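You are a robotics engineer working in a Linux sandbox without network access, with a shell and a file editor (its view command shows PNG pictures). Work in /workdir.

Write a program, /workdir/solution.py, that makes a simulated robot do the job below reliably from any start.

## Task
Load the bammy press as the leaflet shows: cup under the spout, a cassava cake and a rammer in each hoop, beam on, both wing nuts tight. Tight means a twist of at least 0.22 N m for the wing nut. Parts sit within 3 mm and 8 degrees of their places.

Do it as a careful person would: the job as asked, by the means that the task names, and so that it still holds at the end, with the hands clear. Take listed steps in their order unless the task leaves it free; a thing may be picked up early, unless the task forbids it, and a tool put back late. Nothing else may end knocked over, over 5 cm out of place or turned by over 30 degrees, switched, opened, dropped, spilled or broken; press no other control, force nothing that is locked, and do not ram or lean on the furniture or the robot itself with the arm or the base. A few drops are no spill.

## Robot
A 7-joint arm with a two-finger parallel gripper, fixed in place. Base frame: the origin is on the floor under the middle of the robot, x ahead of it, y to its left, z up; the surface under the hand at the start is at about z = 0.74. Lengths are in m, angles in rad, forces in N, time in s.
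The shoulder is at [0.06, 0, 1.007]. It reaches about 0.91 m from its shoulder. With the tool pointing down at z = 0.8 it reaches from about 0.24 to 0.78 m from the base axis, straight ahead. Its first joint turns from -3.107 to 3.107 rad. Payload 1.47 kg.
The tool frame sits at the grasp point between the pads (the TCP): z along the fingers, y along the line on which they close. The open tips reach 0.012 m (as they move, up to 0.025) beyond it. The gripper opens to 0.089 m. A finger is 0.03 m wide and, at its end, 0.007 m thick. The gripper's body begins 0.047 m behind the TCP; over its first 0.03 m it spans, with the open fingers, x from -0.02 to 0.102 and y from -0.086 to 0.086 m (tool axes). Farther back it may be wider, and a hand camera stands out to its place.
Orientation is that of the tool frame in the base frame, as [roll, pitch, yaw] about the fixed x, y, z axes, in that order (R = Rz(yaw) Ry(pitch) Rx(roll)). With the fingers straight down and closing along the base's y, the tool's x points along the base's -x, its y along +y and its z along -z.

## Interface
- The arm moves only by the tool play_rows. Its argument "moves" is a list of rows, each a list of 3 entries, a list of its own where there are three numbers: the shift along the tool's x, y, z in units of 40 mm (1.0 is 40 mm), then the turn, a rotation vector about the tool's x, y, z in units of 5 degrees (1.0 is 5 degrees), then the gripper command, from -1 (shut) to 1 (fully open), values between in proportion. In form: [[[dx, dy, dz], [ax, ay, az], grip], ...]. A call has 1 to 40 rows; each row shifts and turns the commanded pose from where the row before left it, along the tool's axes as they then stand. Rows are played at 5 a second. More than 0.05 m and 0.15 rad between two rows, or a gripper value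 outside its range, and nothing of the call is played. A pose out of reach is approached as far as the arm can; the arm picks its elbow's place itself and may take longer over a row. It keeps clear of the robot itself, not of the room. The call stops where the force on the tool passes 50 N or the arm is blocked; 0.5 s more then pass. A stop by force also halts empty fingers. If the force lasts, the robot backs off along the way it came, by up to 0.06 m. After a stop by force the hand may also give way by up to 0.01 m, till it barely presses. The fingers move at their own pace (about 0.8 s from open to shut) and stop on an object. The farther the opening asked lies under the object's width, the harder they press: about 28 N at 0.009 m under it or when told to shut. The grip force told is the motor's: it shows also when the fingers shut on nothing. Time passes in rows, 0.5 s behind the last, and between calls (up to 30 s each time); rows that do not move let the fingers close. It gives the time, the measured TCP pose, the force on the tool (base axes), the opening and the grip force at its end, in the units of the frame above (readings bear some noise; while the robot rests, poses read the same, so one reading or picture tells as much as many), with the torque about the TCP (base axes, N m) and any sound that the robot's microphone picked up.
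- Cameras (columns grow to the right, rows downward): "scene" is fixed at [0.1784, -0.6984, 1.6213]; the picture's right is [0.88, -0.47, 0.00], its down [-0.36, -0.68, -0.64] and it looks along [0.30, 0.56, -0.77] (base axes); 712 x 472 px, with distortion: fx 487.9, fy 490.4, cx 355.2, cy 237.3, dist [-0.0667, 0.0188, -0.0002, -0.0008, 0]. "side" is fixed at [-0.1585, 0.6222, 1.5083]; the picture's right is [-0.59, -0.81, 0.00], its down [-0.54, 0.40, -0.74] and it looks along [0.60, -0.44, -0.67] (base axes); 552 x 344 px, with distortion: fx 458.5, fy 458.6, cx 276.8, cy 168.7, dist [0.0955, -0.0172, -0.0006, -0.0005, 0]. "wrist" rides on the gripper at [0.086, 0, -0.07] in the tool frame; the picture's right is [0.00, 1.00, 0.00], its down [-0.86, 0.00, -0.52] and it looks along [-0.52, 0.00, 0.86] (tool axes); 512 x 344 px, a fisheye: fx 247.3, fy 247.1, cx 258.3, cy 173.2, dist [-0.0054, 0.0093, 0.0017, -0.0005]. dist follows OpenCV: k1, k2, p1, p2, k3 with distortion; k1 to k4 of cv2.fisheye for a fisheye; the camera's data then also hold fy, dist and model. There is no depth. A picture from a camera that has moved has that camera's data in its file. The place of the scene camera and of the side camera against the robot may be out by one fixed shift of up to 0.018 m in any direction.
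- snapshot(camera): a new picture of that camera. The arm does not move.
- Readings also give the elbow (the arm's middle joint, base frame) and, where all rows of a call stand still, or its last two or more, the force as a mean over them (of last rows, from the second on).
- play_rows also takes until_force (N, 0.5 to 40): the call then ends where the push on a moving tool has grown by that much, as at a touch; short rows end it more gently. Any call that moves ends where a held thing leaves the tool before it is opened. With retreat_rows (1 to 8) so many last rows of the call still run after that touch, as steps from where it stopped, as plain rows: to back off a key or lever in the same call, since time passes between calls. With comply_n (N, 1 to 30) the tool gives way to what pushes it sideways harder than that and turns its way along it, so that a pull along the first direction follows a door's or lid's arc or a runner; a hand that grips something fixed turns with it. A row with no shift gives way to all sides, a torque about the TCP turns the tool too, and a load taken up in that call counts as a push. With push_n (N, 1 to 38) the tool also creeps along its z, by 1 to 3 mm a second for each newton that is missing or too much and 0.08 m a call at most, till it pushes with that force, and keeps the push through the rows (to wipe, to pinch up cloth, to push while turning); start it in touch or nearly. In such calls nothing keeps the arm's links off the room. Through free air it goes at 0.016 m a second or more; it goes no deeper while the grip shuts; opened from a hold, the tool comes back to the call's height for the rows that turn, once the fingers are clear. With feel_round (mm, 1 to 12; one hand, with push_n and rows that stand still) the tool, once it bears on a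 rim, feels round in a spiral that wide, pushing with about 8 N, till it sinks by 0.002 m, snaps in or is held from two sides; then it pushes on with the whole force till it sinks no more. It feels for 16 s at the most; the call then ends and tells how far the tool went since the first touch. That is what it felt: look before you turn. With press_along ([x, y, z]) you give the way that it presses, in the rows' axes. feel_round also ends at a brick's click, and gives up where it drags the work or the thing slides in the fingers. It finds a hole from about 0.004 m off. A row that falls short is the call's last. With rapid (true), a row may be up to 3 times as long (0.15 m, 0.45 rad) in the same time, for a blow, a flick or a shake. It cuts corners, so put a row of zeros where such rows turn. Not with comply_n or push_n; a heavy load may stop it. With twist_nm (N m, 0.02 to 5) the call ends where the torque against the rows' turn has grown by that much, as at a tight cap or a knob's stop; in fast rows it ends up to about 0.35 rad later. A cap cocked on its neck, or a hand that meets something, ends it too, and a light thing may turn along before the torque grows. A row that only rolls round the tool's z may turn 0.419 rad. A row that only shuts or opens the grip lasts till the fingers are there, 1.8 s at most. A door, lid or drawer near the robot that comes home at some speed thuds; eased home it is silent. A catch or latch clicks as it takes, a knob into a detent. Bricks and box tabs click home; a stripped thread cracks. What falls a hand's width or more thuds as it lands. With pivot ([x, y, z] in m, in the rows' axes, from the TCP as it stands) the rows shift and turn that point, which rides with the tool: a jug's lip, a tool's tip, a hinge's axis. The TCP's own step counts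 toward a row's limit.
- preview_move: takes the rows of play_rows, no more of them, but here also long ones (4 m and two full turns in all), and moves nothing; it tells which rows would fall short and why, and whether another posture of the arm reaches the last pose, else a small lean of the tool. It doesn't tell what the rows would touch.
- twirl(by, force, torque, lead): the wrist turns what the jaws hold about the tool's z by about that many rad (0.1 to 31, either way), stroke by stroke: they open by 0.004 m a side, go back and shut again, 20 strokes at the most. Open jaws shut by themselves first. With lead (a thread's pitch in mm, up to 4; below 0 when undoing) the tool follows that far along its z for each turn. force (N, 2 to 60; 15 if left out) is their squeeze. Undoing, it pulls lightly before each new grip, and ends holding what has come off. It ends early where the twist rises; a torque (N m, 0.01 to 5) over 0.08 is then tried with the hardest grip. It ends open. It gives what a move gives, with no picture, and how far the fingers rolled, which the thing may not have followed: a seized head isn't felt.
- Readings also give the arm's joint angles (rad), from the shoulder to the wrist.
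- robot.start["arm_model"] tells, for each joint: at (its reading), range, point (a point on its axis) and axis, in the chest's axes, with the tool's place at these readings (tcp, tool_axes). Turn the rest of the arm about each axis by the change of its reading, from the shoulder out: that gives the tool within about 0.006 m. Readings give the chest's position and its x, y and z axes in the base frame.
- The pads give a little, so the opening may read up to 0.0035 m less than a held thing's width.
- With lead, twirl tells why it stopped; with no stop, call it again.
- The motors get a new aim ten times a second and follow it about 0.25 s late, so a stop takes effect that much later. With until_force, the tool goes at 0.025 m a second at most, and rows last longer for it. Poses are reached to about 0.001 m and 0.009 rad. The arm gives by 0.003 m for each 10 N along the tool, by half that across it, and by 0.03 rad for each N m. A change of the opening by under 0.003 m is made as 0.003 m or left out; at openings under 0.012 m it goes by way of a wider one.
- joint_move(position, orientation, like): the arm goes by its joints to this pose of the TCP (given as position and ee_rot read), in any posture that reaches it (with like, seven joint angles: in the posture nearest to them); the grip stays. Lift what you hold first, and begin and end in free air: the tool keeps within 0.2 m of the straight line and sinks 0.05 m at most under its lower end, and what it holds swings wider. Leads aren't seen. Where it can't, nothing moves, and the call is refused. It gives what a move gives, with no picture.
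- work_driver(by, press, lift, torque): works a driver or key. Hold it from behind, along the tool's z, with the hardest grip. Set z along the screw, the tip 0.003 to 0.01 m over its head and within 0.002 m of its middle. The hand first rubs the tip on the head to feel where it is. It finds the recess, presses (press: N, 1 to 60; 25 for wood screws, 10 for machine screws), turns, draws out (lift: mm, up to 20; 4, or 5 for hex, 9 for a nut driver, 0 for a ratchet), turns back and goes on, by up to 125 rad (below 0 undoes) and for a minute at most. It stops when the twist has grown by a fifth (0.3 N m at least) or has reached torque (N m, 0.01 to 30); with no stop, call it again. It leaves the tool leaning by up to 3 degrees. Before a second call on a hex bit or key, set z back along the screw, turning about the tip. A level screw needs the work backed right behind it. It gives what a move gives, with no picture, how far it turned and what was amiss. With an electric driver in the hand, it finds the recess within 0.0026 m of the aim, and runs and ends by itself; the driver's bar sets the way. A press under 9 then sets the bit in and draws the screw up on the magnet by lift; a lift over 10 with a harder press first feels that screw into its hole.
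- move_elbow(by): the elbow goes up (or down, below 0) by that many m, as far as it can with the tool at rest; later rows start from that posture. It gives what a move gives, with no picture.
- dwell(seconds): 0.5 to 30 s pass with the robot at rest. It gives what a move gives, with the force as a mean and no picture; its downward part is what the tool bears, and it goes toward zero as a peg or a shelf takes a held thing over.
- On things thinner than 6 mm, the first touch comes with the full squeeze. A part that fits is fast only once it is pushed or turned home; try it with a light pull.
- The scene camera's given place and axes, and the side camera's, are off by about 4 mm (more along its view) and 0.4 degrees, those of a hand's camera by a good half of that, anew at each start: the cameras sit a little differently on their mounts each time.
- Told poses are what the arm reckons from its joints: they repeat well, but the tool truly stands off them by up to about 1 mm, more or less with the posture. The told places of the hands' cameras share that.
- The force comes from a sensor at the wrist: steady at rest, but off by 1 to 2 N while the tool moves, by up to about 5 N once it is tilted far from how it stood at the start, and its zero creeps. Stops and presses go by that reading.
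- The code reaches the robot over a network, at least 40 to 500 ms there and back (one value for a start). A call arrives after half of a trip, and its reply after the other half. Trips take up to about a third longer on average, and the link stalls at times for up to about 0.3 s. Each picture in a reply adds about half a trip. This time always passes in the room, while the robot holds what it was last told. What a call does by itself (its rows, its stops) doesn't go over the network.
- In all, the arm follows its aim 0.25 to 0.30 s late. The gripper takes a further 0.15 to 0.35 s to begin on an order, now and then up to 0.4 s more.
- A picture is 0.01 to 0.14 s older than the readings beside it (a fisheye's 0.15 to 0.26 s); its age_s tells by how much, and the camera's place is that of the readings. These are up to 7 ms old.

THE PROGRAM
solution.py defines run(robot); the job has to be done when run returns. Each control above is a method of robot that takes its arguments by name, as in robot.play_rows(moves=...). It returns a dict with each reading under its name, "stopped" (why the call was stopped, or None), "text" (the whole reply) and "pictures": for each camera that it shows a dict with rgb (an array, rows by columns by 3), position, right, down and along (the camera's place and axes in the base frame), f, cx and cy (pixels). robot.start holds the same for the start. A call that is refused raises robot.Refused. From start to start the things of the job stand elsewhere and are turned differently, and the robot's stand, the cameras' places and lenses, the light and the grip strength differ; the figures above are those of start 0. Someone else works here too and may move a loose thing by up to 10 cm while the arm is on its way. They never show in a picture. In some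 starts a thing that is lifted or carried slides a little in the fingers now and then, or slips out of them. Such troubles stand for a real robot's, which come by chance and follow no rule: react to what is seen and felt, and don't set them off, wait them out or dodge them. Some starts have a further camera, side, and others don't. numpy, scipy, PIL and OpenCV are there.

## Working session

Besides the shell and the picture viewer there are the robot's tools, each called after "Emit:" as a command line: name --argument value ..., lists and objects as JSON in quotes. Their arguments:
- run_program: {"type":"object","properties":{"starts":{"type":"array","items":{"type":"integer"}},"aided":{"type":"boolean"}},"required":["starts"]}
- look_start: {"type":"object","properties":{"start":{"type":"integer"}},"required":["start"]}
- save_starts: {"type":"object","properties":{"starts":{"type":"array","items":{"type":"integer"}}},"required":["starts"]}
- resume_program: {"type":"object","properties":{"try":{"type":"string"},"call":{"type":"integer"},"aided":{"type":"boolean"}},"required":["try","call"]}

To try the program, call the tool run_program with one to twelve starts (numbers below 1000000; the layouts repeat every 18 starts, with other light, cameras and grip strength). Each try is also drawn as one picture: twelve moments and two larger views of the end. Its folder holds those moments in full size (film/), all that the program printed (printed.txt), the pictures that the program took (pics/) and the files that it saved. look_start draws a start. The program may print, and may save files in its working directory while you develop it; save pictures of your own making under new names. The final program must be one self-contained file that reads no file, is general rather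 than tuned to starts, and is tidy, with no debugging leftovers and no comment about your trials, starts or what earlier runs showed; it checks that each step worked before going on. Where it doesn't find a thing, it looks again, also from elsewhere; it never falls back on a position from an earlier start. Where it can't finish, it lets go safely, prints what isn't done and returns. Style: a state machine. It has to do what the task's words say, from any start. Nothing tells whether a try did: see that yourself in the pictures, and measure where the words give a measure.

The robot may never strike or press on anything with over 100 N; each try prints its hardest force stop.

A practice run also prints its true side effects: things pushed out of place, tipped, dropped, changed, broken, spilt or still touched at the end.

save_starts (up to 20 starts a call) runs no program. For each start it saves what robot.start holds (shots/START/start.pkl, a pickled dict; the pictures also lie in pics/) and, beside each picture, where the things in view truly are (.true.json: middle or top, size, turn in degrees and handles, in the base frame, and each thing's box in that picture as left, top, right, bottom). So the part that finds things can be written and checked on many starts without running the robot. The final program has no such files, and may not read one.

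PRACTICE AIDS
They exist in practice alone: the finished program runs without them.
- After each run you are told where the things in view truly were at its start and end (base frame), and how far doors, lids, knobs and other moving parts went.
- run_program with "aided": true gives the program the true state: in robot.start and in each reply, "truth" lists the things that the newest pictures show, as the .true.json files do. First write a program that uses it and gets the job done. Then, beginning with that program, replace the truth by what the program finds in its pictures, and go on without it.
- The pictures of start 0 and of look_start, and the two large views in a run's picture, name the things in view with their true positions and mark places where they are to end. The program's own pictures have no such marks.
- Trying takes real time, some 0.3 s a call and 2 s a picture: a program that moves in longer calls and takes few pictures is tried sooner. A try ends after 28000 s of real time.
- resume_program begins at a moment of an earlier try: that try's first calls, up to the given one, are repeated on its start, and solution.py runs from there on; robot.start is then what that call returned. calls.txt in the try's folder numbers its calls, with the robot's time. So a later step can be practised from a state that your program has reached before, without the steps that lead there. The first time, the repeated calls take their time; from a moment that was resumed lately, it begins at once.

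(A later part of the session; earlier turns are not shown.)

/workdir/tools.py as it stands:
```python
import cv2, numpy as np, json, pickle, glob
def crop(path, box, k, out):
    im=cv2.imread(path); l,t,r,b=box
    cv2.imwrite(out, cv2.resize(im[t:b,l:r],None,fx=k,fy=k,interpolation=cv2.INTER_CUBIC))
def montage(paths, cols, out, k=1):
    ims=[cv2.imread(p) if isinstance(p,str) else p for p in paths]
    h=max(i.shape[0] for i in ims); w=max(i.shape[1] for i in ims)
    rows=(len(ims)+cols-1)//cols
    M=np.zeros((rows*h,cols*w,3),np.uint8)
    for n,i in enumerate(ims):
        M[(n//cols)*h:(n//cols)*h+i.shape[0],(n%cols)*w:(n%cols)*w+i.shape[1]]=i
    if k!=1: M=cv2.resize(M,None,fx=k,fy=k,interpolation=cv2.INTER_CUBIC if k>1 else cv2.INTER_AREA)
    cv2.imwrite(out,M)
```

View /workdir/v/b.png

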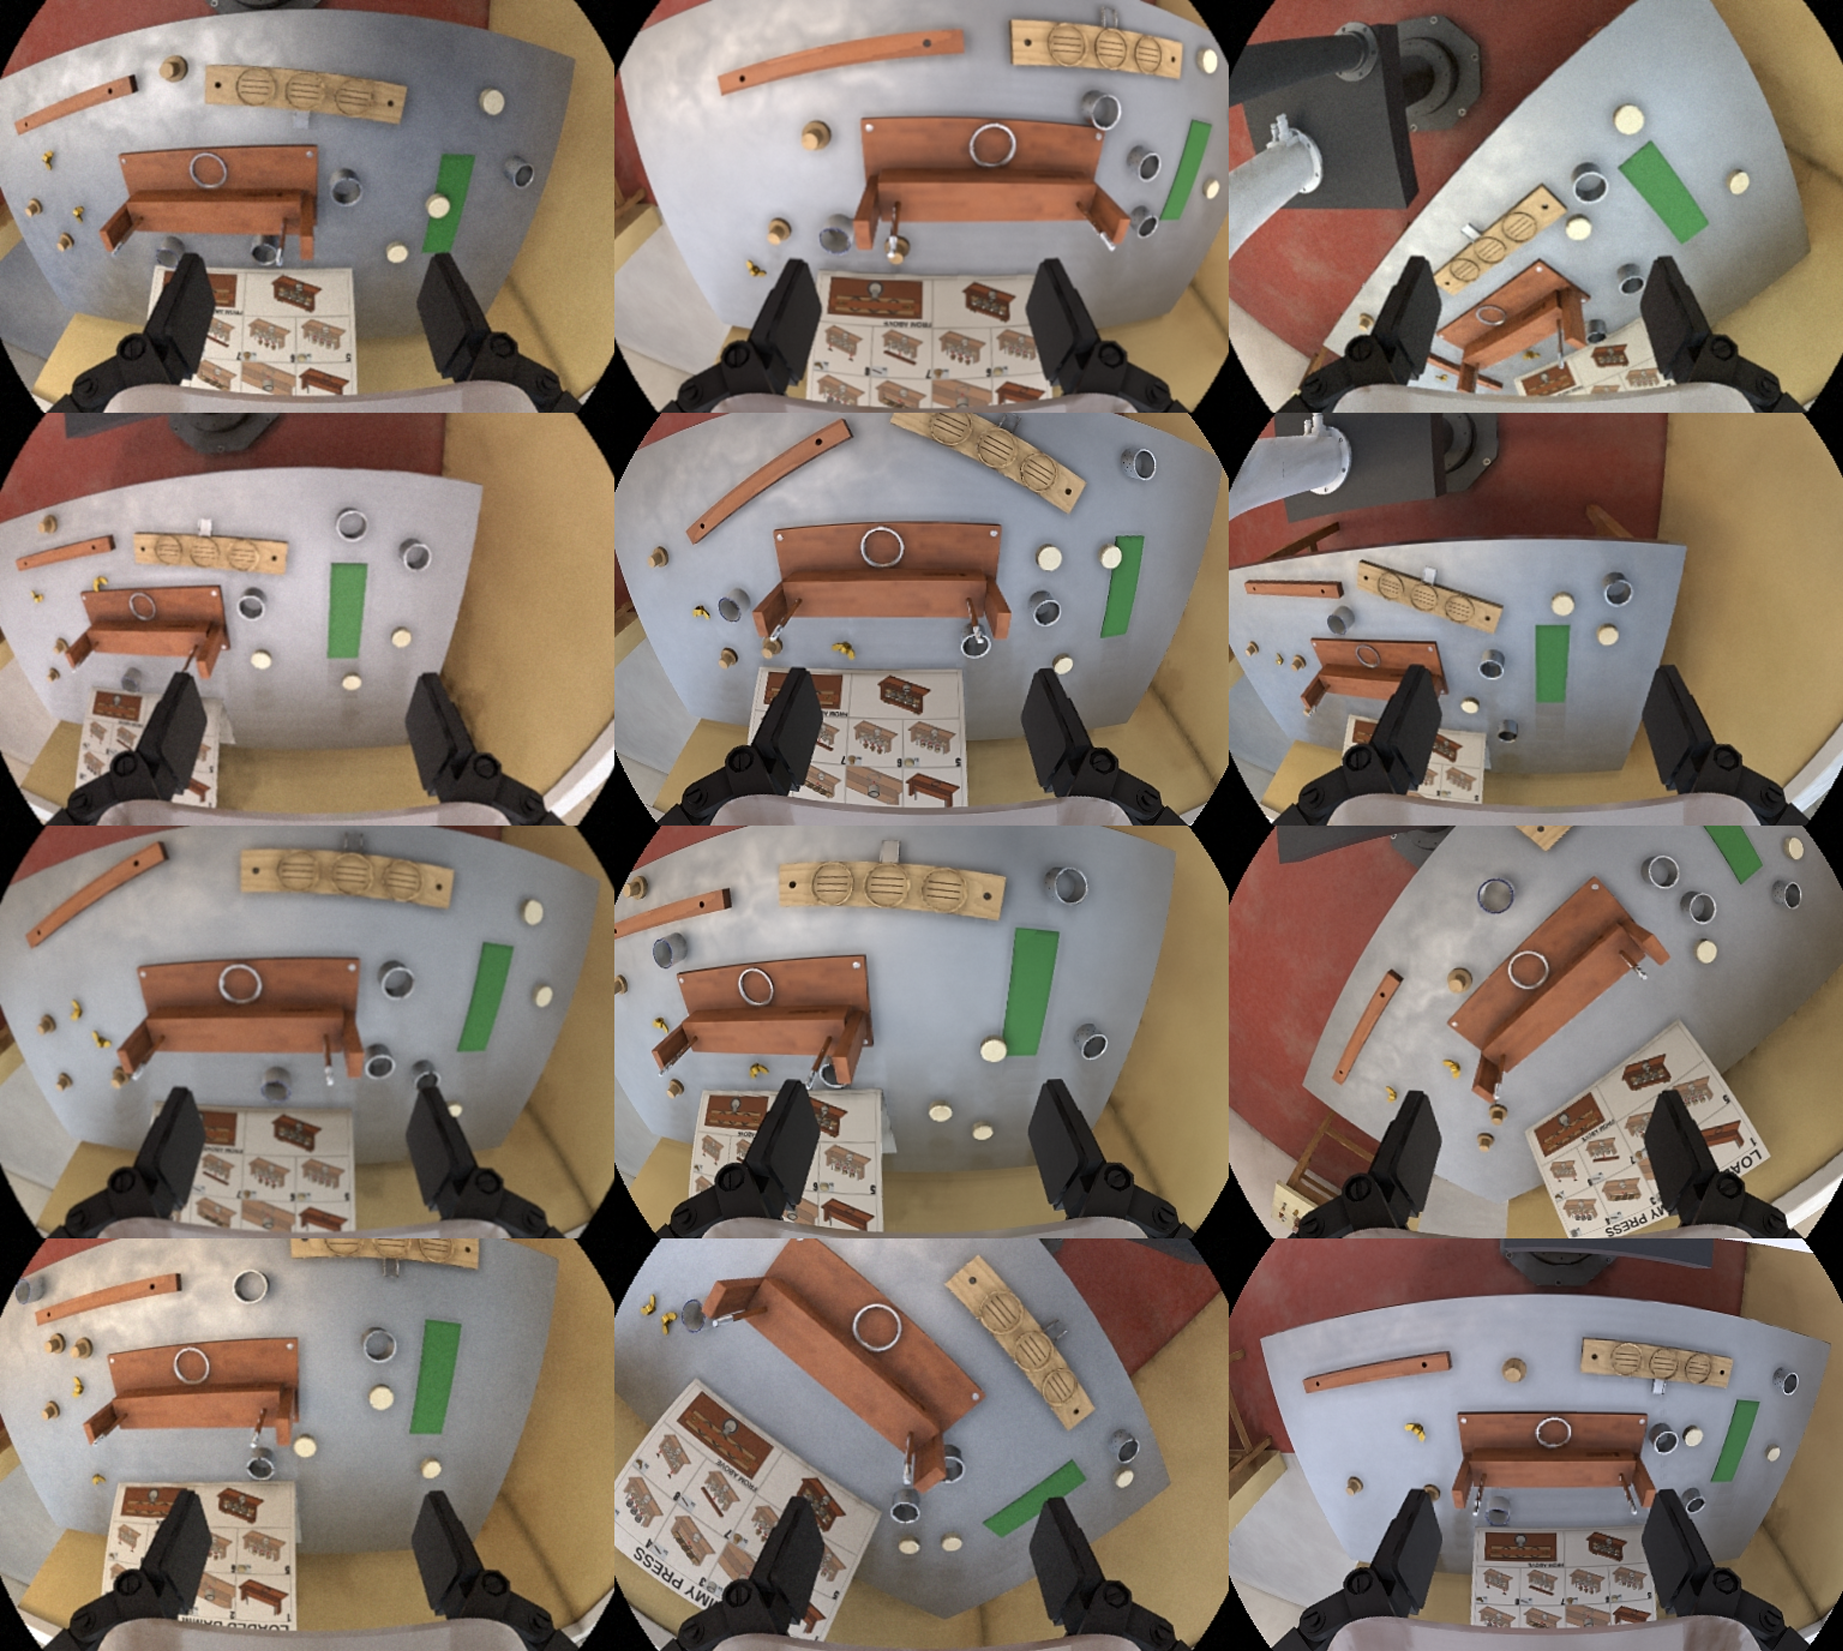

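```bash
cd /workdir; python3 -c "
import json,glob,pickle
for i in range(18):
    d=pickle.load(open(f'shots/{i}/start.pkl','rb'))
    if i==0: print(d.keys())
    P=d['pictures']
    print('==',i,d['position'],d['ee_rot'],d['joint angles'],list(P), P['wrist']['f'],P['wrist']['cx'],P['wrist']['cy'],P['wrist']['rgb'].shape,d['chest position'])
    T={}
    for f in glob.glob(f'shots/{i}/pics/*.true.json'):
        for t in json.load(open(f))['things']:
            T[(t['name'],tuple(t['centre']))]=t
    for k in sorted(T):
        t=T[k]
        if i<1 or t['name'] in('wing nut','drain board','press beam') or t['tilt']: print('  ',t['name'],t['centre'],t['size'],t['yaw'],t['tilt'],t['foot_top_z'],{a:b for a,b in t.items() if a not in('name','centre','size','yaw','tilt','foot_top_z','box')})
    print('  n',len(T))
"
```

```text
dict_keys(['stopped', 'text', 'clock', 'position', 'ee_rot', 'wrist_force', 'torque', 'width', 'finger_force', 'joint angles', 'elbow', 'chest position', 'chest axes', 'pictures', 'arm_model'])
== 0 [0.3829, 0.1671, 1.1021] [3.141, 0.0, -3.14] [1.154, -0.454, -0.513, 2.025, -0.218, 1.52, -2.447] ['scene', 'wrist', 'side'] 247.3 258.3 173.2 (344, 512, 3) [-0.0, -0.0, 1.0069]
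   cassava cake [0.355, 0.454, 0.75] [0.041, 0.041, 0.02] 116.0 0 [0.74, 0.76] {}
   cassava cake [0.546, 0.388, 0.754] [0.041, 0.041, 0.02] 27.0 0 [0.744, 0.764] {}
   cassava cake [0.651, 0.33, 0.75] [0.041, 0.041, 0.02] 82.0 0 [0.74, 0.76] {}
   drain board [0.375, 0.154, 0.749] [0.29, 0.087, 0.019] 83.0 0 [0.74, 0.759] {}
   enamel drip cup [0.65, -0.112, 0.76] [0.051, 0.051, 0.04] -14.0 0 [0.74, 0.78] {}
   press beam [0.342, -0.28, 0.75] [0.336, 0.03, 0.02] -85.0 0 [0.74, 0.76] {}
   steel hoop [0.471, 0.543, 0.758] [0.049, 0.049, 0.036] 100.0 0 [0.74, 0.776] {}
   steel hoop [0.51, 0.219, 0.758] [0.049, 0.049, 0.036] -159.0 0 [0.74, 0.776] {}
   steel hoop [0.635, 0.082, 0.758] [0.049, 0.049, 0.036] 93.0 0 [0.74, 0.776] {}
   wing nut [0.438, -0.374, 0.749] [0.046, 0.019, 0.023] 147.0 90 [0.74, 0.759] {}
   wing nut [0.569, -0.335, 0.749] [0.046, 0.019, 0.023] 147.0 90 [0.74, 0.759] {}
   wooden rammer [0.314, -0.038, 0.758] [0.041, 0.041, 0.036] -180.0 0 [0.74, 0.776] {}
   wooden rammer [0.552, -0.496, 0.758] [0.041, 0.041, 0.036] 163.0 0 [0.74, 0.776] {}
   wooden rammer [0.648, -0.427, 0.758] [0.041, 0.041, 0.036] 45.0 0 [0.74, 0.776] {}
  n 14
== 1 [0.3894, -0.0425, 1.0557] [-3.142, -0.002, -3.141] [1.154, -0.918, -0.82, 2.204, -0.621, 1.651, -2.62] ['scene', 'wrist', 'side'] 247.3 258.3 173.2 (344, 512, 3) [-0.0003, -0.0, 1.0069]
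   drain board [0.264, 0.21, 0.749] [0.29, 0.087, 0.019] -84.0 0 [0.74, 0.759] {}
   press beam [0.31, -0.163, 0.75] [0.336, 0.03, 0.02] -85.0 0 [0.74, 0.76] {}
   wing nut [0.672, -0.284, 0.749] [0.046, 0.019, 0.023] -104.0 90 [0.74, 0.759] {}
   wing nut [0.673, -0.375, 0.749] [0.046, 0.019, 0.023] -135.0 90 [0.74, 0.759] {}
  n 15
== 2 [0.0081, 0.4365, 1.0646] [-3.142, 0.0, -3.142] [1.669, -0.134, 0.017, 1.908, 0.003, 1.368, -1.456] ['scene', 'wrist', 'side'] 247.3 258.3 173.2 (344, 512, 3) [0.0001, -0.0001, 1.007]
   drain board [0.225, 0.345, 0.749] [0.29, 0.087, 0.019] -47.0 0 [0.74, 0.759] {}
   press beam [0.676, 0.196, 0.75] [0.336, 0.03, 0.02] -131.0 0 [0.74, 0.76] {}
   wing nut [0.584, 0.418, 0.749] [0.046, 0.019, 0.023] 107.0 90 [0.74, 0.759] {}
   wing nut [0.751, 0.149, 0.749] [0.046, 0.019, 0.023] -60.0 90 [0.74, 0.759] {}
  n 15
== 3 [0.3663, 0.3378, 1.159] [3.141, -0.002, 3.142] [0.827, -0.026, 0.005, 1.517, 0.0, 1.651, -2.307] ['scene', 'wrist', 'side'] 247.3 258.3 173.2 (344, 512, 3) [-0.0001, -0.0, 1.007]
   drain board [0.412, 0.158, 0.749] [0.29, 0.087, 0.019] -97.0 0 [0.74, 0.759] {}
   press beam [0.399, -0.21, 0.75] [0.336, 0.03, 0.02] -88.0 0 [0.74, 0.76] {}
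   wing nut [0.475, -0.104, 0.749] [0.046, 0.019, 0.023] 116.0 90 [0.74, 0.759] {}
   wing nut [0.498, -0.347, 0.749] [0.046, 0.019, 0.023] -110.0 90 [0.74, 0.759] {}
  n 14
== 4 [0.3914, 0.0098, 1.098] [3.142, 0.0, -3.142] [1.433, -0.955, -0.794, 2.068, -0.641, 1.801, -2.405] ['scene', 'wrist', 'side'] 247.3 258.3 173.2 (344, 512, 3) [-0.0, -0.0002, 1.007]
   cassava cake [0.428, 0.324, 0.752] [0.041, 0.041, 0.02] 148.0 7 [0.739, 0.765] {}
   drain board [0.269, 0.115, 0.749] [0.29, 0.087, 0.019] -114.0 0 [0.74, 0.759] {}
   press beam [0.319, -0.248, 0.75] [0.336, 0.03, 0.02] 113.0 0 [0.74, 0.76] {}
   wing nut [0.542, -0.441, 0.749] [0.046, 0.019, 0.023] 81.0 90 [0.74, 0.759] {}
   wing nut [0.622, -0.133, 0.749] [0.046, 0.019, 0.023] 57.0 90 [0.74, 0.759] {}
  n 14
== 5 [0.195, 0.3862, 1.1418] [3.142, 0.0, 3.141] [1.218, -0.202, 0.014, 1.754, 0.003, 1.59, -1.909] ['scene', 'wrist', 'side'] 247.3 258.3 173.2 (344, 512, 3) [0.0, -0.0003, 1.0069]
   drain board [0.326, 0.179, 0.749] [0.29, 0.087, 0.019] -111.0 0 [0.74, 0.759] {}
   press beam [0.305, -0.187, 0.75] [0.336, 0.03, 0.02] -95.0 0 [0.74, 0.76] {}
   wing nut [0.523, -0.357, 0.749] [0.046, 0.019, 0.023] -41.0 90 [0.74, 0.759] {}
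   wing nut [0.624, 0.058, 0.749] [0.046, 0.019, 0.023] 1.0 90 [0.74, 0.759] {}
  n 14
== 6 [0.3611, -0.0508, 1.0867] [-3.141, 0.0, -3.141] [1.203, -1.04, -0.737, 2.162, -0.642, 1.82, -2.553] ['scene', 'wrist', 'side'] 247.3 258.3 173.2 (344, 512, 3) [0.0001, -0.0001, 1.007]
   drain board [0.26, 0.008, 0.749] [0.29, 0.087, 0.019] -93.0 0 [0.74, 0.759] {}
   press beam [0.267, -0.411, 0.75] [0.336, 0.03, 0.02] 106.0 0 [0.74, 0.76] {}
   wing nut [0.469, -0.5, 0.749] [0.046, 0.019, 0.023] -32.0 90 [0.74, 0.759] {}
   wing nut [0.535, -0.457, 0.749] [0.046, 0.019, 0.023] -127.0 90 [0.74, 0.759] {}
  n 14
== 7 [0.3696, 0.1538, 1.0614] [3.141, -0.002, -3.14] [1.096, -0.529, -0.489, 2.196, -0.241, 1.426, -2.44] ['scene', 'wrist', 'side'] 247.3 258.3 173.2 (344, 512, 3) [-0.0001, -0.0001, 1.007]
   cassava cake [0.543, 0.263, 0.752] [0.041, 0.041, 0.02] -14.0 8 [0.739, 0.765] {}
   drain board [0.287, 0.11, 0.749] [0.29, 0.087, 0.019] -96.0 0 [0.74, 0.759] {}
   press beam [0.289, -0.295, 0.75] [0.336, 0.03, 0.02] -91.0 0 [0.74, 0.76] {}
   wing nut [0.495, -0.379, 0.749] [0.046, 0.019, 0.023] 67.0 90 [0.74, 0.759] {}
   wing nut [0.596, -0.154, 0.749] [0.046, 0.019, 0.023] 111.0 90 [0.74, 0.759] {}
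  n 15
== 8 [0.3495, 0.3574, 1.1312] [3.14, 0.002, -3.14] [0.853, -0.04, 0.035, 1.616, 0.002, 1.564, -2.253] ['scene', 'wrist', 'side'] 247.3 258.3 173.2 (344, 512, 3) [-0.0, -0.0, 1.0068]
   drain board [0.091, 0.432, 0.749] [0.29, 0.087, 0.019] -42.0 0 [0.74, 0.759] {}
   press beam [0.535, -0.006, 0.75] [0.336, 0.03, 0.02] 137.0 0 [0.74, 0.76] {}
   wing nut [0.61, 0.187, 0.749] [0.046, 0.019, 0.023] 24.0 90 [0.74, 0.759] {}
   wing nut [0.693, 0.02, 0.749] [0.046, 0.019, 0.023] -13.0 90 [0.74, 0.759] {}
  n 14
== 9 [0.3961, 0.1958, 1.1309] [3.141, 0.001, -3.141] [1.227, -0.342, -0.555, 1.855, -0.178, 1.58, -2.442] ['scene', 'wrist', 'side'] 247.3 258.3 173.2 (344, 512, 3) [0.0, 0.0001, 1.0069]
   drain board [0.25, 0.311, 0.749] [0.29, 0.087, 0.019] 93.0 0 [0.74, 0.759] {}
   press beam [0.291, -0.177, 0.75] [0.336, 0.03, 0.02] -90.0 0 [0.74, 0.76] {}
   wing nut [0.452, -0.276, 0.749] [0.046, 0.019, 0.023] -28.0 90 [0.74, 0.759] {}
   wing nut [0.684, -0.316, 0.749] [0.046, 0.019, 0.023] 106.0 90 [0.74, 0.759] {}
  n 15
== 10 [0.3712, -0.2766, 1.0707] [3.14, -0.002, 3.14] [-0.616, -0.213, -0.098, 1.967, -0.021, 1.388, 2.435] ['scene', 'wrist', 'side'] 247.3 258.3 173.2 (344, 512, 3) [-0.0002, 0.0, 1.007]
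   drain board [0.357, -0.121, 0.749] [0.29, 0.087, 0.019] -135.0 0 [0.74, 0.759] {}
   press beam [0.07, -0.579, 0.75] [0.336, 0.03, 0.02] -118.0 0 [0.74, 0.76] {}
   wing nut [0.242, -0.752, 0.749] [0.046, 0.019, 0.023] -66.0 90 [0.74, 0.759] {}
   wing nut [0.28, -0.706, 0.749] [0.046, 0.019, 0.023] 126.0 90 [0.74, 0.759] {}
  n 15
== 11 [0.3117, -0.0747, 1.1515] [3.142, 0.0, -3.14] [-1.515, -0.955, 0.56, 2.04, 0.482, 1.934, 2.155] ['scene', 'wrist', 'side'] 247.3 258.3 173.2 (344, 512, 3) [0.0001, 0.0001, 1.007]
   drain board [0.359, 0.138, 0.749] [0.29, 0.087, 0.019] 88.0 0 [0.74, 0.759] {}
   press beam [0.355, -0.395, 0.75] [0.336, 0.03, 0.02] 94.0 0 [0.74, 0.76] {}
   wing nut [0.479, -0.313, 0.749] [0.046, 0.019, 0.023] 47.0 90 [0.74, 0.759] {}
   wing nut [0.726, -0.367, 0.749] [0.046, 0.019, 0.023] -60.0 90 [0.74, 0.759] {}
  n 14
== 12 [0.2554, -0.4228, 1.09] [-3.142, 0.0, -3.14] [-1.065, -0.042, -0.072, 1.737, -0.003, 1.447, 2.004] ['scene', 'wrist', 'side'] 247.3 258.3 173.2 (344, 512, 3) [0.0, -0.0001, 1.007]
   cassava cake [0.785, -0.169, 0.753] [0.041, 0.041, 0.02] 101.0 10 [0.738, 0.767] {}
   drain board [0.418, -0.115, 0.749] [0.29, 0.087, 0.019] 28.0 0 [0.74, 0.759] {}
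   press beam [0.091, -0.444, 0.75] [0.336, 0.03, 0.02] -135.0 0 [0.74, 0.76] {}
   wing nut [0.084, -0.639, 0.749] [0.046, 0.019, 0.023] -94.0 90 [0.74, 0.759] {}
   wing nut [0.142, -0.735, 0.749] [0.046, 0.019, 0.023] -5.0 90 [0.74, 0.759] {}
  n 14
== 13 [0.2378, 0.4198, 1.0679] [-3.141, 0.0, -3.142] [1.148, -0.08, 0.019, 1.841, 0.002, 1.381, -1.972] ['scene', 'wrist', 'side'] 247.3 258.3 173.2 (344, 512, 3) [-0.0, 0.0, 1.007]
   cassava cake [0.18, 0.54, 0.752] [0.041, 0.041, 0.02] 54.0 8 [0.739, 0.766] {}
   drain board [0.263, 0.325, 0.749] [0.29, 0.087, 0.019] -39.0 0 [0.74, 0.759] {}
   press beam [0.47, 0.039, 0.75] [0.336, 0.03, 0.02] 122.0 0 [0.74, 0.76] {}
   wing nut [0.581, 0.067, 0.749] [0.046, 0.019, 0.023] -42.0 90 [0.74, 0.759] {}
   wing nut [0.763, 0.249, 0.749] [0.046, 0.019, 0.023] 131.0 90 [0.74, 0.759] {}
  n 15
== 14 [0.1875, -0.4143, 1.0936] [-3.142, 0.0, 3.141] [-1.253, -0.15, -0.017, 1.84, -0.002, 1.452, 1.871] ['scene', 'wrist', 'side'] 247.3 258.3 173.2 (344, 512, 3) [0.0, -0.0001, 1.007]
   drain board [0.339, 0.0, 0.749] [0.29, 0.087, 0.019] 97.0 0 [0.74, 0.759] {}
   press beam [0.31, -0.343, 0.75] [0.336, 0.03, 0.02] -95.0 0 [0.74, 0.76] {}
   wing nut [0.495, -0.372, 0.749] [0.046, 0.019, 0.023] 171.0 90 [0.74, 0.759] {}
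   wing nut [0.649, -0.413, 0.749] [0.046, 0.019, 0.023] 30.0 90 [0.74, 0.759] {}
  n 14
== 15 [0.4082, 0.3442, 1.0566] [-3.142, 0.0, 3.141] [0.752, 0.035, 0.028, 1.744, 0.0, 1.363, -2.361] ['scene', 'wrist', 'side'] 247.3 258.3 173.2 (344, 512, 3) [-0.0002, 0.0, 1.0069]
   cassava cake [0.503, 0.496, 0.753] [0.041, 0.041, 0.02] 42.0 9 [0.738, 0.767] {}
   drain board [0.37, 0.251, 0.749] [0.29, 0.087, 0.019] 90.0 0 [0.74, 0.759] {}
   press beam [0.42, -0.441, 0.75] [0.336, 0.03, 0.02] -81.0 0 [0.74, 0.76] {}
   wing nut [0.602, -0.392, 0.749] [0.046, 0.019, 0.023] 100.0 90 [0.74, 0.759] {}
   wing nut [0.655, -0.219, 0.749] [0.046, 0.019, 0.023] -169.0 90 [0.74, 0.759] {}
  n 15
== 16 [0.3188, -0.2977, 1.1461] [3.136, 0.005, 3.138] [-0.483, -0.262, -0.307, 1.784, -0.072, 1.609, 2.36] ['scene', 'wrist', 'side'] 247.3 258.3 173.2 (344, 512, 3) [-0.0, -0.0, 1.007]
   drain board [0.348, 0.021, 0.749] [0.29, 0.087, 0.019] -76.0 0 [0.74, 0.759] {}
   press beam [0.321, -0.359, 0.75] [0.336, 0.03, 0.02] 89.0 0 [0.74, 0.76] {}
   wing nut [0.406, -0.188, 0.749] [0.046, 0.019, 0.023] -166.0 90 [0.74, 0.759] {}
   wing nut [0.557, -0.454, 0.749] [0.046, 0.019, 0.023] -71.0 90 [0.74, 0.759] {}
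  n 14
== 17 [0.4375, -0.0831, 1.0735] [3.14, 0.0, -3.141] [-1.641, -0.777, 0.967, 2.007, 0.618, 1.632, 2.347] ['scene', 'wrist', 'side'] 247.3 258.3 173.2 (344, 512, 3) [-0.0, -0.0, 1.0072]
   drain board [0.324, 0.361, 0.749] [0.29, 0.087, 0.019] 100.0 0 [0.74, 0.759] {}
   press beam [0.332, -0.168, 0.75] [0.336, 0.03, 0.02] -91.0 0 [0.74, 0.76] {}
   wing nut [0.282, -0.171, 0.749] [0.046, 0.019, 0.023] 83.0 90 [0.74, 0.759] {}
   wing nut [0.514, -0.267, 0.749] [0.046, 0.019, 0.023] -109.0 90 [0.74, 0.759] {}
  n 14
```

```bash
cd /workdir; python3 -c "
import json,glob,pickle,collections
import numpy as np
for i in range(18):
    T={}
    for f in glob.glob(f'shots/{i}/pics/*.true.json'):
        for t in json.load(open(f))['things']:
            T[(t['name'],tuple(t['centre']))]=t
    for k,t in T.items():
        if t['name'] not in ('wing nut','drain board','press beam','cassava cake','steel hoop','wooden rammer','enamel drip cup'): print(i,t)
    print(i,' '.join('%s(%.2f,%.2f|%.2f)'%(k[0].split()[-1],k[1][0],k[1][1],np.hypot(k[1][0]-.06,k[1][1])) for k in sorted(T)))
"
```

```text
0 cake(0.35,0.45|0.54) cake(0.55,0.39|0.62) cake(0.65,0.33|0.68) board(0.38,0.15|0.35) cup(0.65,-0.11|0.60) beam(0.34,-0.28|0.40) hoop(0.47,0.54|0.68) hoop(0.51,0.22|0.50) hoop(0.64,0.08|0.58) nut(0.44,-0.37|0.53) nut(0.57,-0.34|0.61) rammer(0.31,-0.04|0.26) rammer(0.55,-0.50|0.70) rammer(0.65,-0.43|0.73)
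1 {'name': 'leaflet', 'centre': [0.77, -0.029, 0.873], 'size': [0.42, 0.193, 0.265], 'yaw': -92.0, 'tilt': 0, 'foot_top_z': [0.74, 1.005], 'box': [209, 32, 363, 203]}
1 cake(0.25,0.43|0.47) cake(0.32,0.57|0.63) cake(0.48,0.55|0.70) board(0.26,0.21|0.29) cup(0.57,-0.18|0.54) leaflet(0.77,-0.03|0.71) beam(0.31,-0.16|0.30) hoop(0.37,0.20|0.37) hoop(0.44,0.31|0.49) hoop(0.56,0.36|0.61) nut(0.67,-0.28|0.67) nut(0.67,-0.38|0.72) rammer(0.42,-0.19|0.40) rammer(0.57,-0.29|0.59) rammer(0.61,-0.09|0.55)
2 {'name': 'green cutting mat', 'centre': [0.141, 0.651, 0.742], 'size': [0.066, 0.21, 0.004], 'yaw': -45.0, 'tilt': 0, 'foot_top_z': [0.74, 0.744], 'box': [285, 108, 364, 146]}
2 cake(0.01,0.56|0.56) cake(0.10,0.78|0.78) cake(0.19,0.50|0.52) board(0.23,0.34|0.38) cup(0.39,0.21|0.39) mat(0.14,0.65|0.66) beam(0.68,0.20|0.65) hoop(0.11,0.51|0.51) hoop(0.30,0.61|0.66) hoop(0.47,0.56|0.70) nut(0.58,0.42|0.67) nut(0.75,0.15|0.71) rammer(0.49,0.00|0.43) rammer(0.50,0.11|0.45) rammer(0.69,0.05|0.63)
3 cake(0.61,0.53|0.76) cake(0.66,0.24|0.65) cake(0.72,0.43|0.79) board(0.41,0.16|0.39) cup(0.73,-0.10|0.68) beam(0.40,-0.21|0.40) hoop(0.38,0.41|0.52) hoop(0.43,0.52|0.64) hoop(0.53,0.24|0.52) nut(0.47,-0.10|0.43) nut(0.50,-0.35|0.56) rammer(0.33,-0.22|0.34) rammer(0.65,-0.33|0.67) rammer(0.76,-0.44|0.83)
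4 cake(0.43,0.32|0.49) cake(0.44,0.21|0.43) cake(0.66,0.29|0.66) board(0.27,0.12|0.24) cup(0.52,-0.33|0.57) beam(0.32,-0.25|0.36) hoop(0.27,0.35|0.40) hoop(0.53,0.21|0.51) hoop(0.59,0.10|0.54) nut(0.54,-0.44|0.65) nut(0.62,-0.13|0.58) rammer(0.41,-0.52|0.62) rammer(0.62,-0.28|0.62) rammer(0.65,-0.41|0.72)
5 cake(0.35,0.43|0.52) cake(0.42,0.52|0.63) cake(0.62,0.22|0.60) board(0.33,0.18|0.32) cup(0.38,-0.04|0.33) beam(0.30,-0.19|0.31) hoop(0.32,0.52|0.58) hoop(0.49,0.29|0.52) hoop(0.71,0.31|0.71) nut(0.52,-0.36|0.58) nut(0.62,0.06|0.57) rammer(0.49,-0.47|0.64) rammer(0.52,-0.27|0.53) rammer(0.71,-0.34|0.73)
6 cake(0.29,0.31|0.39) cake(0.44,0.39|0.54) cake(0.71,0.26|0.70) board(0.26,0.01|0.20) cup(0.62,-0.11|0.57) beam(0.27,-0.41|0.46) hoop(0.42,0.08|0.37) hoop(0.57,0.07|0.52) hoop(0.61,0.16|0.57) nut(0.47,-0.50|0.65) nut(0.54,-0.46|0.66) rammer(0.49,-0.61|0.75) rammer(0.62,-0.44|0.72) rammer(0.65,-0.64|0.87)
7 {'name': 'green cutting mat', 'centre': [0.46, 0.31, 0.742], 'size': [0.066, 0.21, 0.004], 'yaw': -90.0, 'tilt': 0, 'foot_top_z': [0.74, 0.744], 'box': [219, 150, 294, 187]}
7 cake(0.54,0.26|0.55) cake(0.68,0.18|0.65) cake(0.74,0.27|0.73) board(0.29,0.11|0.25) cup(0.35,-0.26|0.39) mat(0.46,0.31|0.51) beam(0.29,-0.29|0.37) hoop(0.29,0.34|0.41) hoop(0.53,0.43|0.64) hoop(0.58,0.01|0.52) nut(0.49,-0.38|0.58) nut(0.60,-0.15|0.56) rammer(0.23,-0.33|0.37) rammer(0.40,-0.48|0.59) rammer(0.66,-0.43|0.74)
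8 cake(-0.03,0.65|0.65) cake(0.14,0.82|0.82) cake(0.37,0.64|0.71) board(0.09,0.43|0.43) cup(0.29,0.30|0.38) beam(0.54,-0.01|0.48) hoop(0.23,0.80|0.82) hoop(0.24,0.54|0.57) hoop(0.29,0.61|0.65) nut(0.61,0.19|0.58) nut(0.69,0.02|0.63) rammer(0.43,0.23|0.43) rammer(0.73,0.27|0.72) rammer(0.83,0.23|0.80)
9 {'name': 'green cutting mat', 'centre': [0.46, 0.41, 0.742], 'size': [0.066, 0.21, 0.004], 'yaw': -90.0, 'tilt': 0, 'foot_top_z': [0.74, 0.744], 'box': [242, 113, 309, 151]}
9 cake(0.49,0.31|0.53) cake(0.59,0.19|0.56) cake(0.64,0.43|0.72) board(0.25,0.31|0.36) cup(0.23,-0.35|0.39) mat(0.46,0.41|0.57) beam(0.29,-0.18|0.29) hoop(0.31,0.11|0.27) hoop(0.40,0.30|0.45) hoop(0.62,0.10|0.57) nut(0.45,-0.28|0.48) nut(0.68,-0.32|0.70) rammer(0.35,-0.31|0.42) rammer(0.37,-0.23|0.39) rammer(0.49,-0.39|0.58)
10 {'name': 'leaflet', 'centre': [0.601, -0.579, 0.873], 'size': [0.42, 0.193, 0.265], 'yaw': -132.0, 'tilt': 0, 'foot_top_z': [0.74, 1.005], 'box': [180, 44, 354, 219]}
10 cake(0.59,0.11|0.54) cake(0.74,-0.23|0.72) cake(0.75,-0.31|0.76) board(0.36,-0.12|0.32) cup(0.28,-0.61|0.65) leaflet(0.60,-0.58|0.79) beam(0.07,-0.58|0.58) hoop(0.52,0.07|0.46) hoop(0.55,-0.24|0.55) hoop(0.64,-0.31|0.66) nut(0.24,-0.75|0.77) nut(0.28,-0.71|0.74) rammer(0.02,-0.41|0.41) rammer(0.10,-0.38|0.38) rammer(0.18,-0.28|0.30)
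11 cake(0.49,0.23|0.49) cake(0.53,0.49|0.68) cake(0.67,0.20|0.64) board(0.36,0.14|0.33) cup(0.67,-0.16|0.63) beam(0.35,-0.40|0.49) hoop(0.35,0.44|0.52) hoop(0.49,0.16|0.46) hoop(0.66,0.28|0.66) nut(0.48,-0.31|0.52) nut(0.73,-0.37|0.76) rammer(0.37,-0.12|0.33) rammer(0.62,-0.52|0.77) rammer(0.64,-0.32|0.66)
12 cake(0.55,-0.31|0.58) cake(0.64,-0.27|0.64) cake(0.79,-0.17|0.74) board(0.42,-0.12|0.38) cup(0.01,-0.69|0.69) beam(0.09,-0.44|0.45) hoop(0.42,-0.56|0.67) hoop(0.57,-0.45|0.68) hoop(0.61,-0.02|0.55) nut(0.08,-0.64|0.64) nut(0.14,-0.73|0.74) rammer(0.13,-0.51|0.52) rammer(0.19,-0.43|0.45) rammer(0.32,-0.69|0.74)
13 {'name': 'green cutting mat', 'centre': [0.284, 0.597, 0.742], 'size': [0.066, 0.21, 0.004], 'yaw': -63.0, 'tilt': 0, 'foot_top_z': [0.74, 0.744], 'box': [278, 168, 350, 187]}
13 cake(0.14,0.65|0.65) cake(0.18,0.54|0.55) cake(0.27,0.18|0.27) board(0.26,0.33|0.38) cup(0.45,0.20|0.44) mat(0.28,0.60|0.64) beam(0.47,0.04|0.41) hoop(0.23,0.69|0.71) hoop(0.30,0.45|0.51) hoop(0.41,0.54|0.64) nut(0.58,0.07|0.53) nut(0.76,0.25|0.75) rammer(0.69,0.30|0.70) rammer(0.73,0.18|0.70) rammer(0.87,-0.04|0.81)
14 cake(0.54,0.07|0.49) cake(0.65,0.01|0.59) cake(0.71,0.21|0.68) board(0.34,0.00|0.28) cup(0.55,-0.54|0.73) beam(0.31,-0.34|0.42) hoop(0.62,0.11|0.57) hoop(0.64,-0.11|0.59) hoop(0.64,-0.23|0.62) nut(0.49,-0.37|0.57) nut(0.65,-0.41|0.72) rammer(0.39,-0.21|0.39) rammer(0.42,-0.50|0.62) rammer(0.49,-0.65|0.78)
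15 {'name': 'green cutting mat', 'centre': [0.576, 0.457, 0.742], 'size': [0.066, 0.21, 0.004], 'yaw': -88.0, 'tilt': 0, 'foot_top_z': [0.74, 0.744], 'box': [234, 124, 300, 158]}
15 cake(0.50,0.50|0.67) cake(0.66,0.35|0.69) cake(0.73,0.17|0.69) board(0.37,0.25|0.40) cup(0.36,-0.22|0.37) mat(0.58,0.46|0.69) beam(0.42,-0.44|0.57) hoop(0.51,0.23|0.50) hoop(0.61,0.25|0.60) hoop(0.74,0.27|0.73) nut(0.60,-0.39|0.67) nut(0.66,-0.22|0.63) rammer(0.42,-0.10|0.37) rammer(0.44,-0.18|0.42) rammer(0.66,-0.29|0.67)
16 cake(0.30,0.39|0.46) cake(0.52,0.14|0.48) cake(0.52,0.21|0.51) board(0.35,0.02|0.29) cup(0.63,-0.33|0.66) beam(0.32,-0.36|0.44) hoop(0.61,0.42|0.69) hoop(0.64,0.08|0.59) hoop(0.74,0.26|0.73) nut(0.41,-0.19|0.39) nut(0.56,-0.45|0.67) rammer(0.46,-0.35|0.53) rammer(0.64,-0.45|0.73) rammer(0.64,-0.12|0.59)
17 cake(0.50,0.30|0.53) cake(0.56,0.35|0.61) cake(0.78,0.47|0.86) board(0.32,0.36|0.45) cup(0.59,-0.20|0.57) beam(0.33,-0.17|0.32) hoop(0.42,-0.04|0.36) hoop(0.51,0.57|0.73) hoop(0.64,0.27|0.64) nut(0.28,-0.17|0.28) nut(0.51,-0.27|0.53) rammer(0.44,-0.21|0.43) rammer(0.62,-0.31|0.64) rammer(0.68,-0.17|0.64)
```

Emit:
look_start --start 1

```text
clock: 0.0
position: [0.3894, -0.0425, 1.0557]
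ee_rot: [-3.142, -0.002, -3.141]
wrist_force: [0.0, 0.0, 0.0]
torque: [0.0, 0.0, 0.0]
width: 0.0887
finger_force: 0.0
joint angles: [1.154, -0.918, -0.82, 2.204, -0.621, 1.651, -2.62]
elbow: [0.01, -0.2091, 1.2131]
chest position: [-0.0003, -0.0, 1.0069]
chest axes: [[1.0, 0.0004, 0.0], [-0.0004, 1.0, 0.0], [0.0, 0.0, 1.0]]
pictures: runs/002_start1/pics/000_scene.png, runs/002_start1/pics/000_wrist.png, runs/002_start1/pics/000_side.png
```

```bash
cd /workdir; mkdir -p dev; cat > dev/base.py <<'E'
import numpy as np, cv2, time, pickle
from scipy.spatial.transform import Rotation as Rot
CAMP=np.array([0.086,0,-0.07]); CAMA=np.array([-0.5176,0,0.8556]); CAMD=np.array([-0.8556,0,-0.5176])
def Rof(r): return Rot.from_euler('xyz',r['ee_rot']).as_matrix()
def eul(R): return [float(v) for v in Rot.from_matrix(R).as_euler('xyz')]
def down(yaw,pitch=0.0):
    # yaw: heading of the camera's view; pitch>0 leans the fingers along that heading
    R0=np.array([[-1,0,0],[0,1,0],[0,0,-1.]])
    return Rot.from_euler('z',yaw).as_matrix()@Rot.from_euler('y',-pitch).as_matrix()@R0
def view(target,dist,yaw,pitch):
    R=down(yaw,pitch)
    return np.array(target)-R@CAMA*dist-R@CAMP,R
E
cat dev/base.py > solution.py; cat >> solution.py <<'E'
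def run(robot):
    print([m for m in dir(robot) if not m.startswith('_')])
    print(robot.start.get('truth'))
    def go(p,R):
        try:
            r=robot.joint_move(position=[float(v) for v in p],orientation=eul(R))
            print('want',np.round(p,4),np.round(eul(R),3));print(r['text'])
            return r
        except robot.Refused as e: print('refused',p,e)
    def snap():
        t=time.time(); r=robot.snapshot(camera='wrist'); print('snap',time.time()-t,r.keys(),r['text']); return r
    r=robot.play_rows(moves=[[[0,0,-0.5],[0,0,0],1]]); print(r.keys(), r['pictures'].keys(), r['text'])
    d=np.radians
    for y in (0.12,0,-0.12):
        for z in (0.93,0.82):
            go(*view([0.82 if z>0.9 else 0.76,y,z],0.2,0,d(15))); snap()
    go([0.45,0,1.05],down(0))
    go(*view([0.55,0,0.8],0.3,0,d(-20))); snap()
    go(*view([0.55,0.12,0.85],0.22,0,d(0))); snap()
    go([0.45,-0.3,1.05],down(0))
    for yaw in (0,57,-33,-123):
        go(*view([0.438,-0.374,0.749],0.15,d(yaw),0)); snap()
    go(*view([0.438,-0.374,0.749],0.15,d(0),d(-20))); snap()
    go([0.4,0,1.05],down(0))
    go(*view([0.375,0.154,0.75],0.22,0,d(-20))); snap()
    go([0.4,0,1.05],down(0))
E
```

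```text
(no output)
```

Emit:
run_program --starts '[0]' --aided true

```text
start 0: the program ran to its end; ended at 52 s after 33 calls; force stops 0; side effects: none; picture: runs/003_start0/film.png
truly, at the start (base frame, m): enamel drip cup middle [0.65, -0.112, 0.76], turned -14.0 degrees; drain board middle [0.375, 0.154, 0.749], turned 83.0 degrees; press beam middle [0.342, -0.28, 0.75], turned -85.0 degrees; steel hoop middle [0.635, 0.082, 0.758], turned 93.0 degrees; cassava cake middle [0.355, 0.454, 0.75], turned 116.0 degrees; wooden rammer middle [0.314, -0.038, 0.758], turned -180.0 degrees; steel hoop middle [0.471, 0.543, 0.758], turned 100.0 degrees; cassava cake middle [0.651, 0.33, 0.75], turned 82.0 degrees; wooden rammer middle [0.648, -0.427, 0.758], turned 45.0 degrees; steel hoop middle [0.51, 0.219, 0.758], turned -159.0 degrees; cassava cake middle [0.546, 0.388, 0.754], turned 27.0 degrees; wooden rammer middle [0.552, -0.496, 0.758], turned 163.0 degrees; wing nut middle [0.438, -0.374, 0.749], turned 147.0 degrees; wing nut middle [0.569, -0.335, 0.749], turned 147.0 degrees
truly, at the end (base frame, m): enamel drip cup middle [0.65, -0.112, 0.76], turned -14.0 degrees; drain board middle [0.375, 0.154, 0.749], turned 83.0 degrees; press beam middle [0.342, -0.28, 0.75], turned -85.0 degrees; steel hoop middle [0.635, 0.082, 0.758], turned 93.0 degrees; cassava cake middle [0.355, 0.454, 0.75], turned 116.0 degrees; wooden rammer middle [0.314, -0.038, 0.758], turned -180.0 degrees; steel hoop middle [0.471, 0.543, 0.758], turned 100.0 degrees; cassava cake middle [0.651, 0.33, 0.75], turned 82.0 degrees; wooden rammer middle [0.648, -0.427, 0.758], turned 45.0 degrees; steel hoop middle [0.51, 0.219, 0.758], turned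 -159.0 degrees; cassava cake middle [0.546, 0.388, 0.754], turned 27.0 degrees; wooden rammer middle [0.552, -0.496, 0.758], turned 163.0 degrees; wing nut middle [0.397, -0.411, 0.748], turned 152.0 degrees; wing nut middle [0.569, -0.335, 0.749], turned 147.0 degrees
 1.0069]
chest axes: [[1.0, 0.0, 0.0], [0.0, 1.0, 0.0], [0.0, 0.0, 1.0]]
snap 1.0191898345947266 dict_keys(['stopped', 'text', 'taken', 'truth', 'pictures']) taken
want [ 0.4334 -0.381   0.8073] [3.142 0.    0.995]
clock: 37.9
position: [0.4333, -0.3814, 0.8073]
ee_rot: [-3.138, 0.003, 0.991]
wrist_force: [0.5, -0.1, 0.1]
torque: [0.03, 0.07, 0.0]
width: 0.0889
finger_force: 0.0
joint angles: [-1.171, 0.459, 0.405, 1.963, -0.258, 0.771, -1.609]
elbow: [0.1463, -0.1511, 1.2481]
chest position: [-0.0, -0.0, 1.0069]
chest axes: [[1.0, 0.0, 0.0], [0.0, 1.0, 0.0], [0.0, 0.0, 1.0]]
snap 1.1692488193511963 dict_keys(['stopped', 'text', 'taken', 'truth', 'pictures']) taken
want [ 0.4658 -0.374   0.801 ] [ 3.142 -0.349  3.142]
clock: 43.6
position: [0.4663, -0.3744, 0.8012]
ee_rot: [3.14, -0.347, -3.14]
wrist_force: [0.4, 0.0, 0.0]
torque: [0.02, 0.05, -0.01]
width: 0.0889
finger_force: 0.0
joint angles: [-0.375, 0.716, -0.372, 1.546, 0.023, 1.189, 2.435]
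elbow: [0.266, -0.102, 1.196]
chest position: [-0.0, -0.0, 1.0069]
chest axes: [[1.0, 0.0, 0.0], [0.0, 1.0, 0.0], [0.0, 0.0, 1.0]]
snap 1.1387653350830078 dict_keys(['stopped', 'text', 'taken', 'truth', 'pictures']) taken
want [0.4  0.   1.05] [3.142 0.    3.142]
clock: 47.0
position: [0.4, 0.0001, 1.0492]
ee_rot: [3.142, 0.003, 3.14]
wrist_force: [-0.2, 0.0, 0.6]
torque: [-0.01, -0.03, 0.0]
width: 0.0889
finger_force: 0.0
joint angles: [-1.684, -1.295, 0.846, 2.154, 0.897, 1.962, 2.206]
elbow: [0.1301, 0.266, 1.12]
chest position: [-0.0, -0.0, 1.0069]
chest axes: [[1.0, 0.0, 0.0], [0.0, 1.0, 0.0], [0.0, 0.0, 1.0]]
want [0.3892 0.154  0.8706] [ 3.142 -0.349  3.142]
clock: 49.1
position: [0.3892, 0.1541, 0.8715]
ee_rot: [-3.138, -0.351, 3.142]
wrist_force: [0.4, -0.5, 0.2]
torque: [0.08, 0.05, -0.03]
width: 0.0889
finger_force: 0.0
joint angles: [-1.489, -1.489, 1.297, 2.133, 1.157, 2.056, 2.562]
elbow: [0.0868, 0.294, 1.0449]
chest position: [-0.0, -0.0, 1.0069]
chest axes: [[1.0, 0.0, 0.0], [0.0, 1.0, 0.0], [0.0, 0.0, 1.0]]
snap 1.012019157409668 dict_keys(['stopped', 'text', 'taken', 'truth', 'pictures']) taken
want [0.4  0.   1.05] [3.142 0.    3.142]
clock: 51.5
position: [0.4008, 0.0011, 1.0499]
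ee_rot: [3.142, -0.004, -3.14]
wrist_force: [0.2, -0.2, 0.1]
torque: [0.03, 0.01, -0.01]
width: 0.0889
finger_force: 0.0
joint angles: [-1.618, -1.22, 0.866, 2.155, 0.852, 1.897, 2.257]
elbow: [0.1121, 0.2611, 1.1401]
chest position: [-0.0, -0.0, 1.0069]
chest axes: [[1.0, 0.0, 0.0], [0.0, 1.0, 0.0], [0.0, 0.0, 1.0]]
```

```bash
cd /workdir; ls runs/003_start0 runs/003_start0/pics; head -c 3500 runs/003_start0/printed.txt | cut -c1-600; cat runs/003_start0/calls.txt | cut -c1-200 | head -40; python3 -c "
from tools import *
f=sorted(glob.glob('runs/003_start0/pics/*wrist.png')); print(f)
montage([cv2.imread(x)[::-1,::-1] for x in f[-14:-8]],3,'v/a.png',1.25)
montage(f[-8:],3,'v/b.png',1.25)
"
```

```text
runs/003_start0:
calls.txt
film
film.png
pics
printed.txt
solution.py

runs/003_start0/pics:
000_scene.json
000_scene.png
000_side.json
000_side.png
000_wrist.json
000_wrist.png
003_wrist.json
003_wrist.png
006_wrist.json
006_wrist.png
008_wrist.json
008_wrist.png
010_wrist.json
010_wrist.png
013_wrist.json
013_wrist.png
015_wrist.json
015_wrist.png
019_wrist.json
019_wrist.png
021_wrist.json
021_wrist.png
025_wrist.json
025_wrist.png
027_wrist.json
027_wrist.png
030_wrist.json
030_wrist.png
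033_wrist.json
033_wrist.png
036_wrist.json
036_wrist.png
040_wrist.json
040_wrist.png
['Refused', 'start']
[{'name': 'enamel drip cup', 'centre': [0.65, -0.112, 0.76], 'size': [0.051, 0.051, 0.04], 'yaw': -14.0, 'tilt': 0, 'foot_top_z': [0.74, 0.78]}, {'name': 'drain board', 'centre': [0.375, 0.154, 0.749], 'size': [0.29, 0.087, 0.019], 'yaw': 83.0, 'tilt': 0, 'foot_top_z': [0.74, 0.759]}, {'name': 'press beam', 'centre': [0.342, -0.28, 0.75], 'size': [0.336, 0.03, 0.02], 'yaw': -85.0, 'tilt': 0, 'foot_top_z': [0.74, 0.76]}, {'name': 'steel hoop', 'centre': [0.635, 0.082, 0.758], 'size': [0.049, 0.049, 0.036], 'yaw': 93.0, 'tilt': 0, 'foot_top_z': [0.74, 0.776]}, {'name': 'cassava cake', 'centre': 
dict_keys(['stopped', 'text', 'clock', 'position', 'ee_rot', 'wrist_force', 'torque', 'width', 'finger_force', 'joint angles', 'elbow', "joints allow a turn about the tool's z of", 'chest position', 'chest axes', 'truth', 'pictures']) dict_keys([]) clock: 0.8
position: [0.3828, 0.1667, 1.1215]
ee_rot: [3.141, 0.0, -3.14]
wrist_force: [0.4, 0.1, 0.1]
torque: [-0.02, 0.05, 0.0]
width: 0.0889
finger_force: 0.1
joint angles: [1.155, -0.44, -0.506, 1.958, -0.209, 1.574, -2.454]
elbow: [0.05, -0.087, 1.2918]
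joints allow a turn about the tool's z of: [5.934, -1.571]
chest position: [-0.0, -0.0, 1.0069]
chest axes: [[1.0, 0.0, 0.0], [0.0, 1.0, 0.0], [0.0, 0.0, 1.0]]
want [0.7769 0.12   1.0231] [3.142 0.262 3.142]
clock: 4.0
position: [0.7765, 0.1209, 1.0238]
ee_rot: [3.142, 0.26, -3.14]
wrist_force: [-0.3, 0.1, 0.3]
torque: [-0.02, -0.03, 0.0]
width: 0.0889
finger_force: 0.2
joint angles: [-0.112, 0.89, 0.731, 0.77, -0.642, 1.379, -2.763]
elbow: [0.3151, 0.0069, 1.1612]
chest position: [-0.0, -0.0, 1.0069]
chest axes: [[1.0, 0.0, 0.0], [0.0, 1.0, 0.0], [0.0, 0.0, 1.0]]
snap 0.6547541618347168 dict_keys(['stopped', 'text', 'taken', 'truth', 'pictures']) taken
want [0.7169 0.12   0.9131] [3.142 0.262 3.142]
clock: 6.6
position: [0.7172, 0.1207, 0.9137]
ee_rot: [-3.14, 0.262, 3.138]
wrist_force: [0.0, 0.4, 0.0]
torque: [-0.06, 0.0, -0.01]
width: 0.0889
finger_force: 0.1
joint angles: [-0.534, 0.826, 1.052, 1.485, -0.908, 1.052, -2.461]
elbow: [0.2839, -0.079, 1.1869]
che
1 0.8 s play_rows
2 4.0 s joint_move
3 4.1 s snapshot
4 6.6 s joint_move
5 6.8 s snapshot
6 8.4 s joint_move
7 8.6 s snapshot
8 10.2 s joint_move
9 10.4 s snapshot
10 12.2 s joint_move
11 12.4 s snapshot
12 14.1 s joint_move
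13 14.3 s snapshot
14 16.0 s joint_move
15 17.6 s joint_move
16 17.7 s snapshot
17 19.3 s joint_move
18 19.4 s snapshot
19 25.0 s joint_move
20 27.5 s joint_move
21 27.7 s snapshot
22 29.5 s joint_move
23 29.7 s snapshot
24 31.9 s joint_move
25 32.0 s snapshot
26 37.9 s joint_move
27 38.1 s snapshot
28 43.6 s joint_move
29 43.7 s snapshot
30 47.0 s joint_move
31 49.1 s joint_move
32 49.3 s snapshot
33 51.5 s joint_move
['runs/003_start0/pics/000_wrist.png', 'runs/003_start0/pics/003_wrist.png', 'runs/003_start0/pics/006_wrist.png', 'runs/003_start0/pics/008_wrist.png', 'runs/003_start0/pics/010_wrist.png', 'runs/003_start0/pics/013_wrist.png', 'runs/003_start0/pics/015_wrist.png', 'runs/003_start0/pics/019_wrist.png', 'runs/003_start0/pics/021_wrist.png', 'runs/003_start0/pics/025_wrist.png', 'runs/003_start0/pics/027_wrist.png', 'runs/003_start0/pics/030_wrist.png', 'runs/003_start0/pics/033_wrist.png', 'runs/003_start0/pics/036_wrist.png', 'runs/003_start0/pics/040_wrist.png']
```

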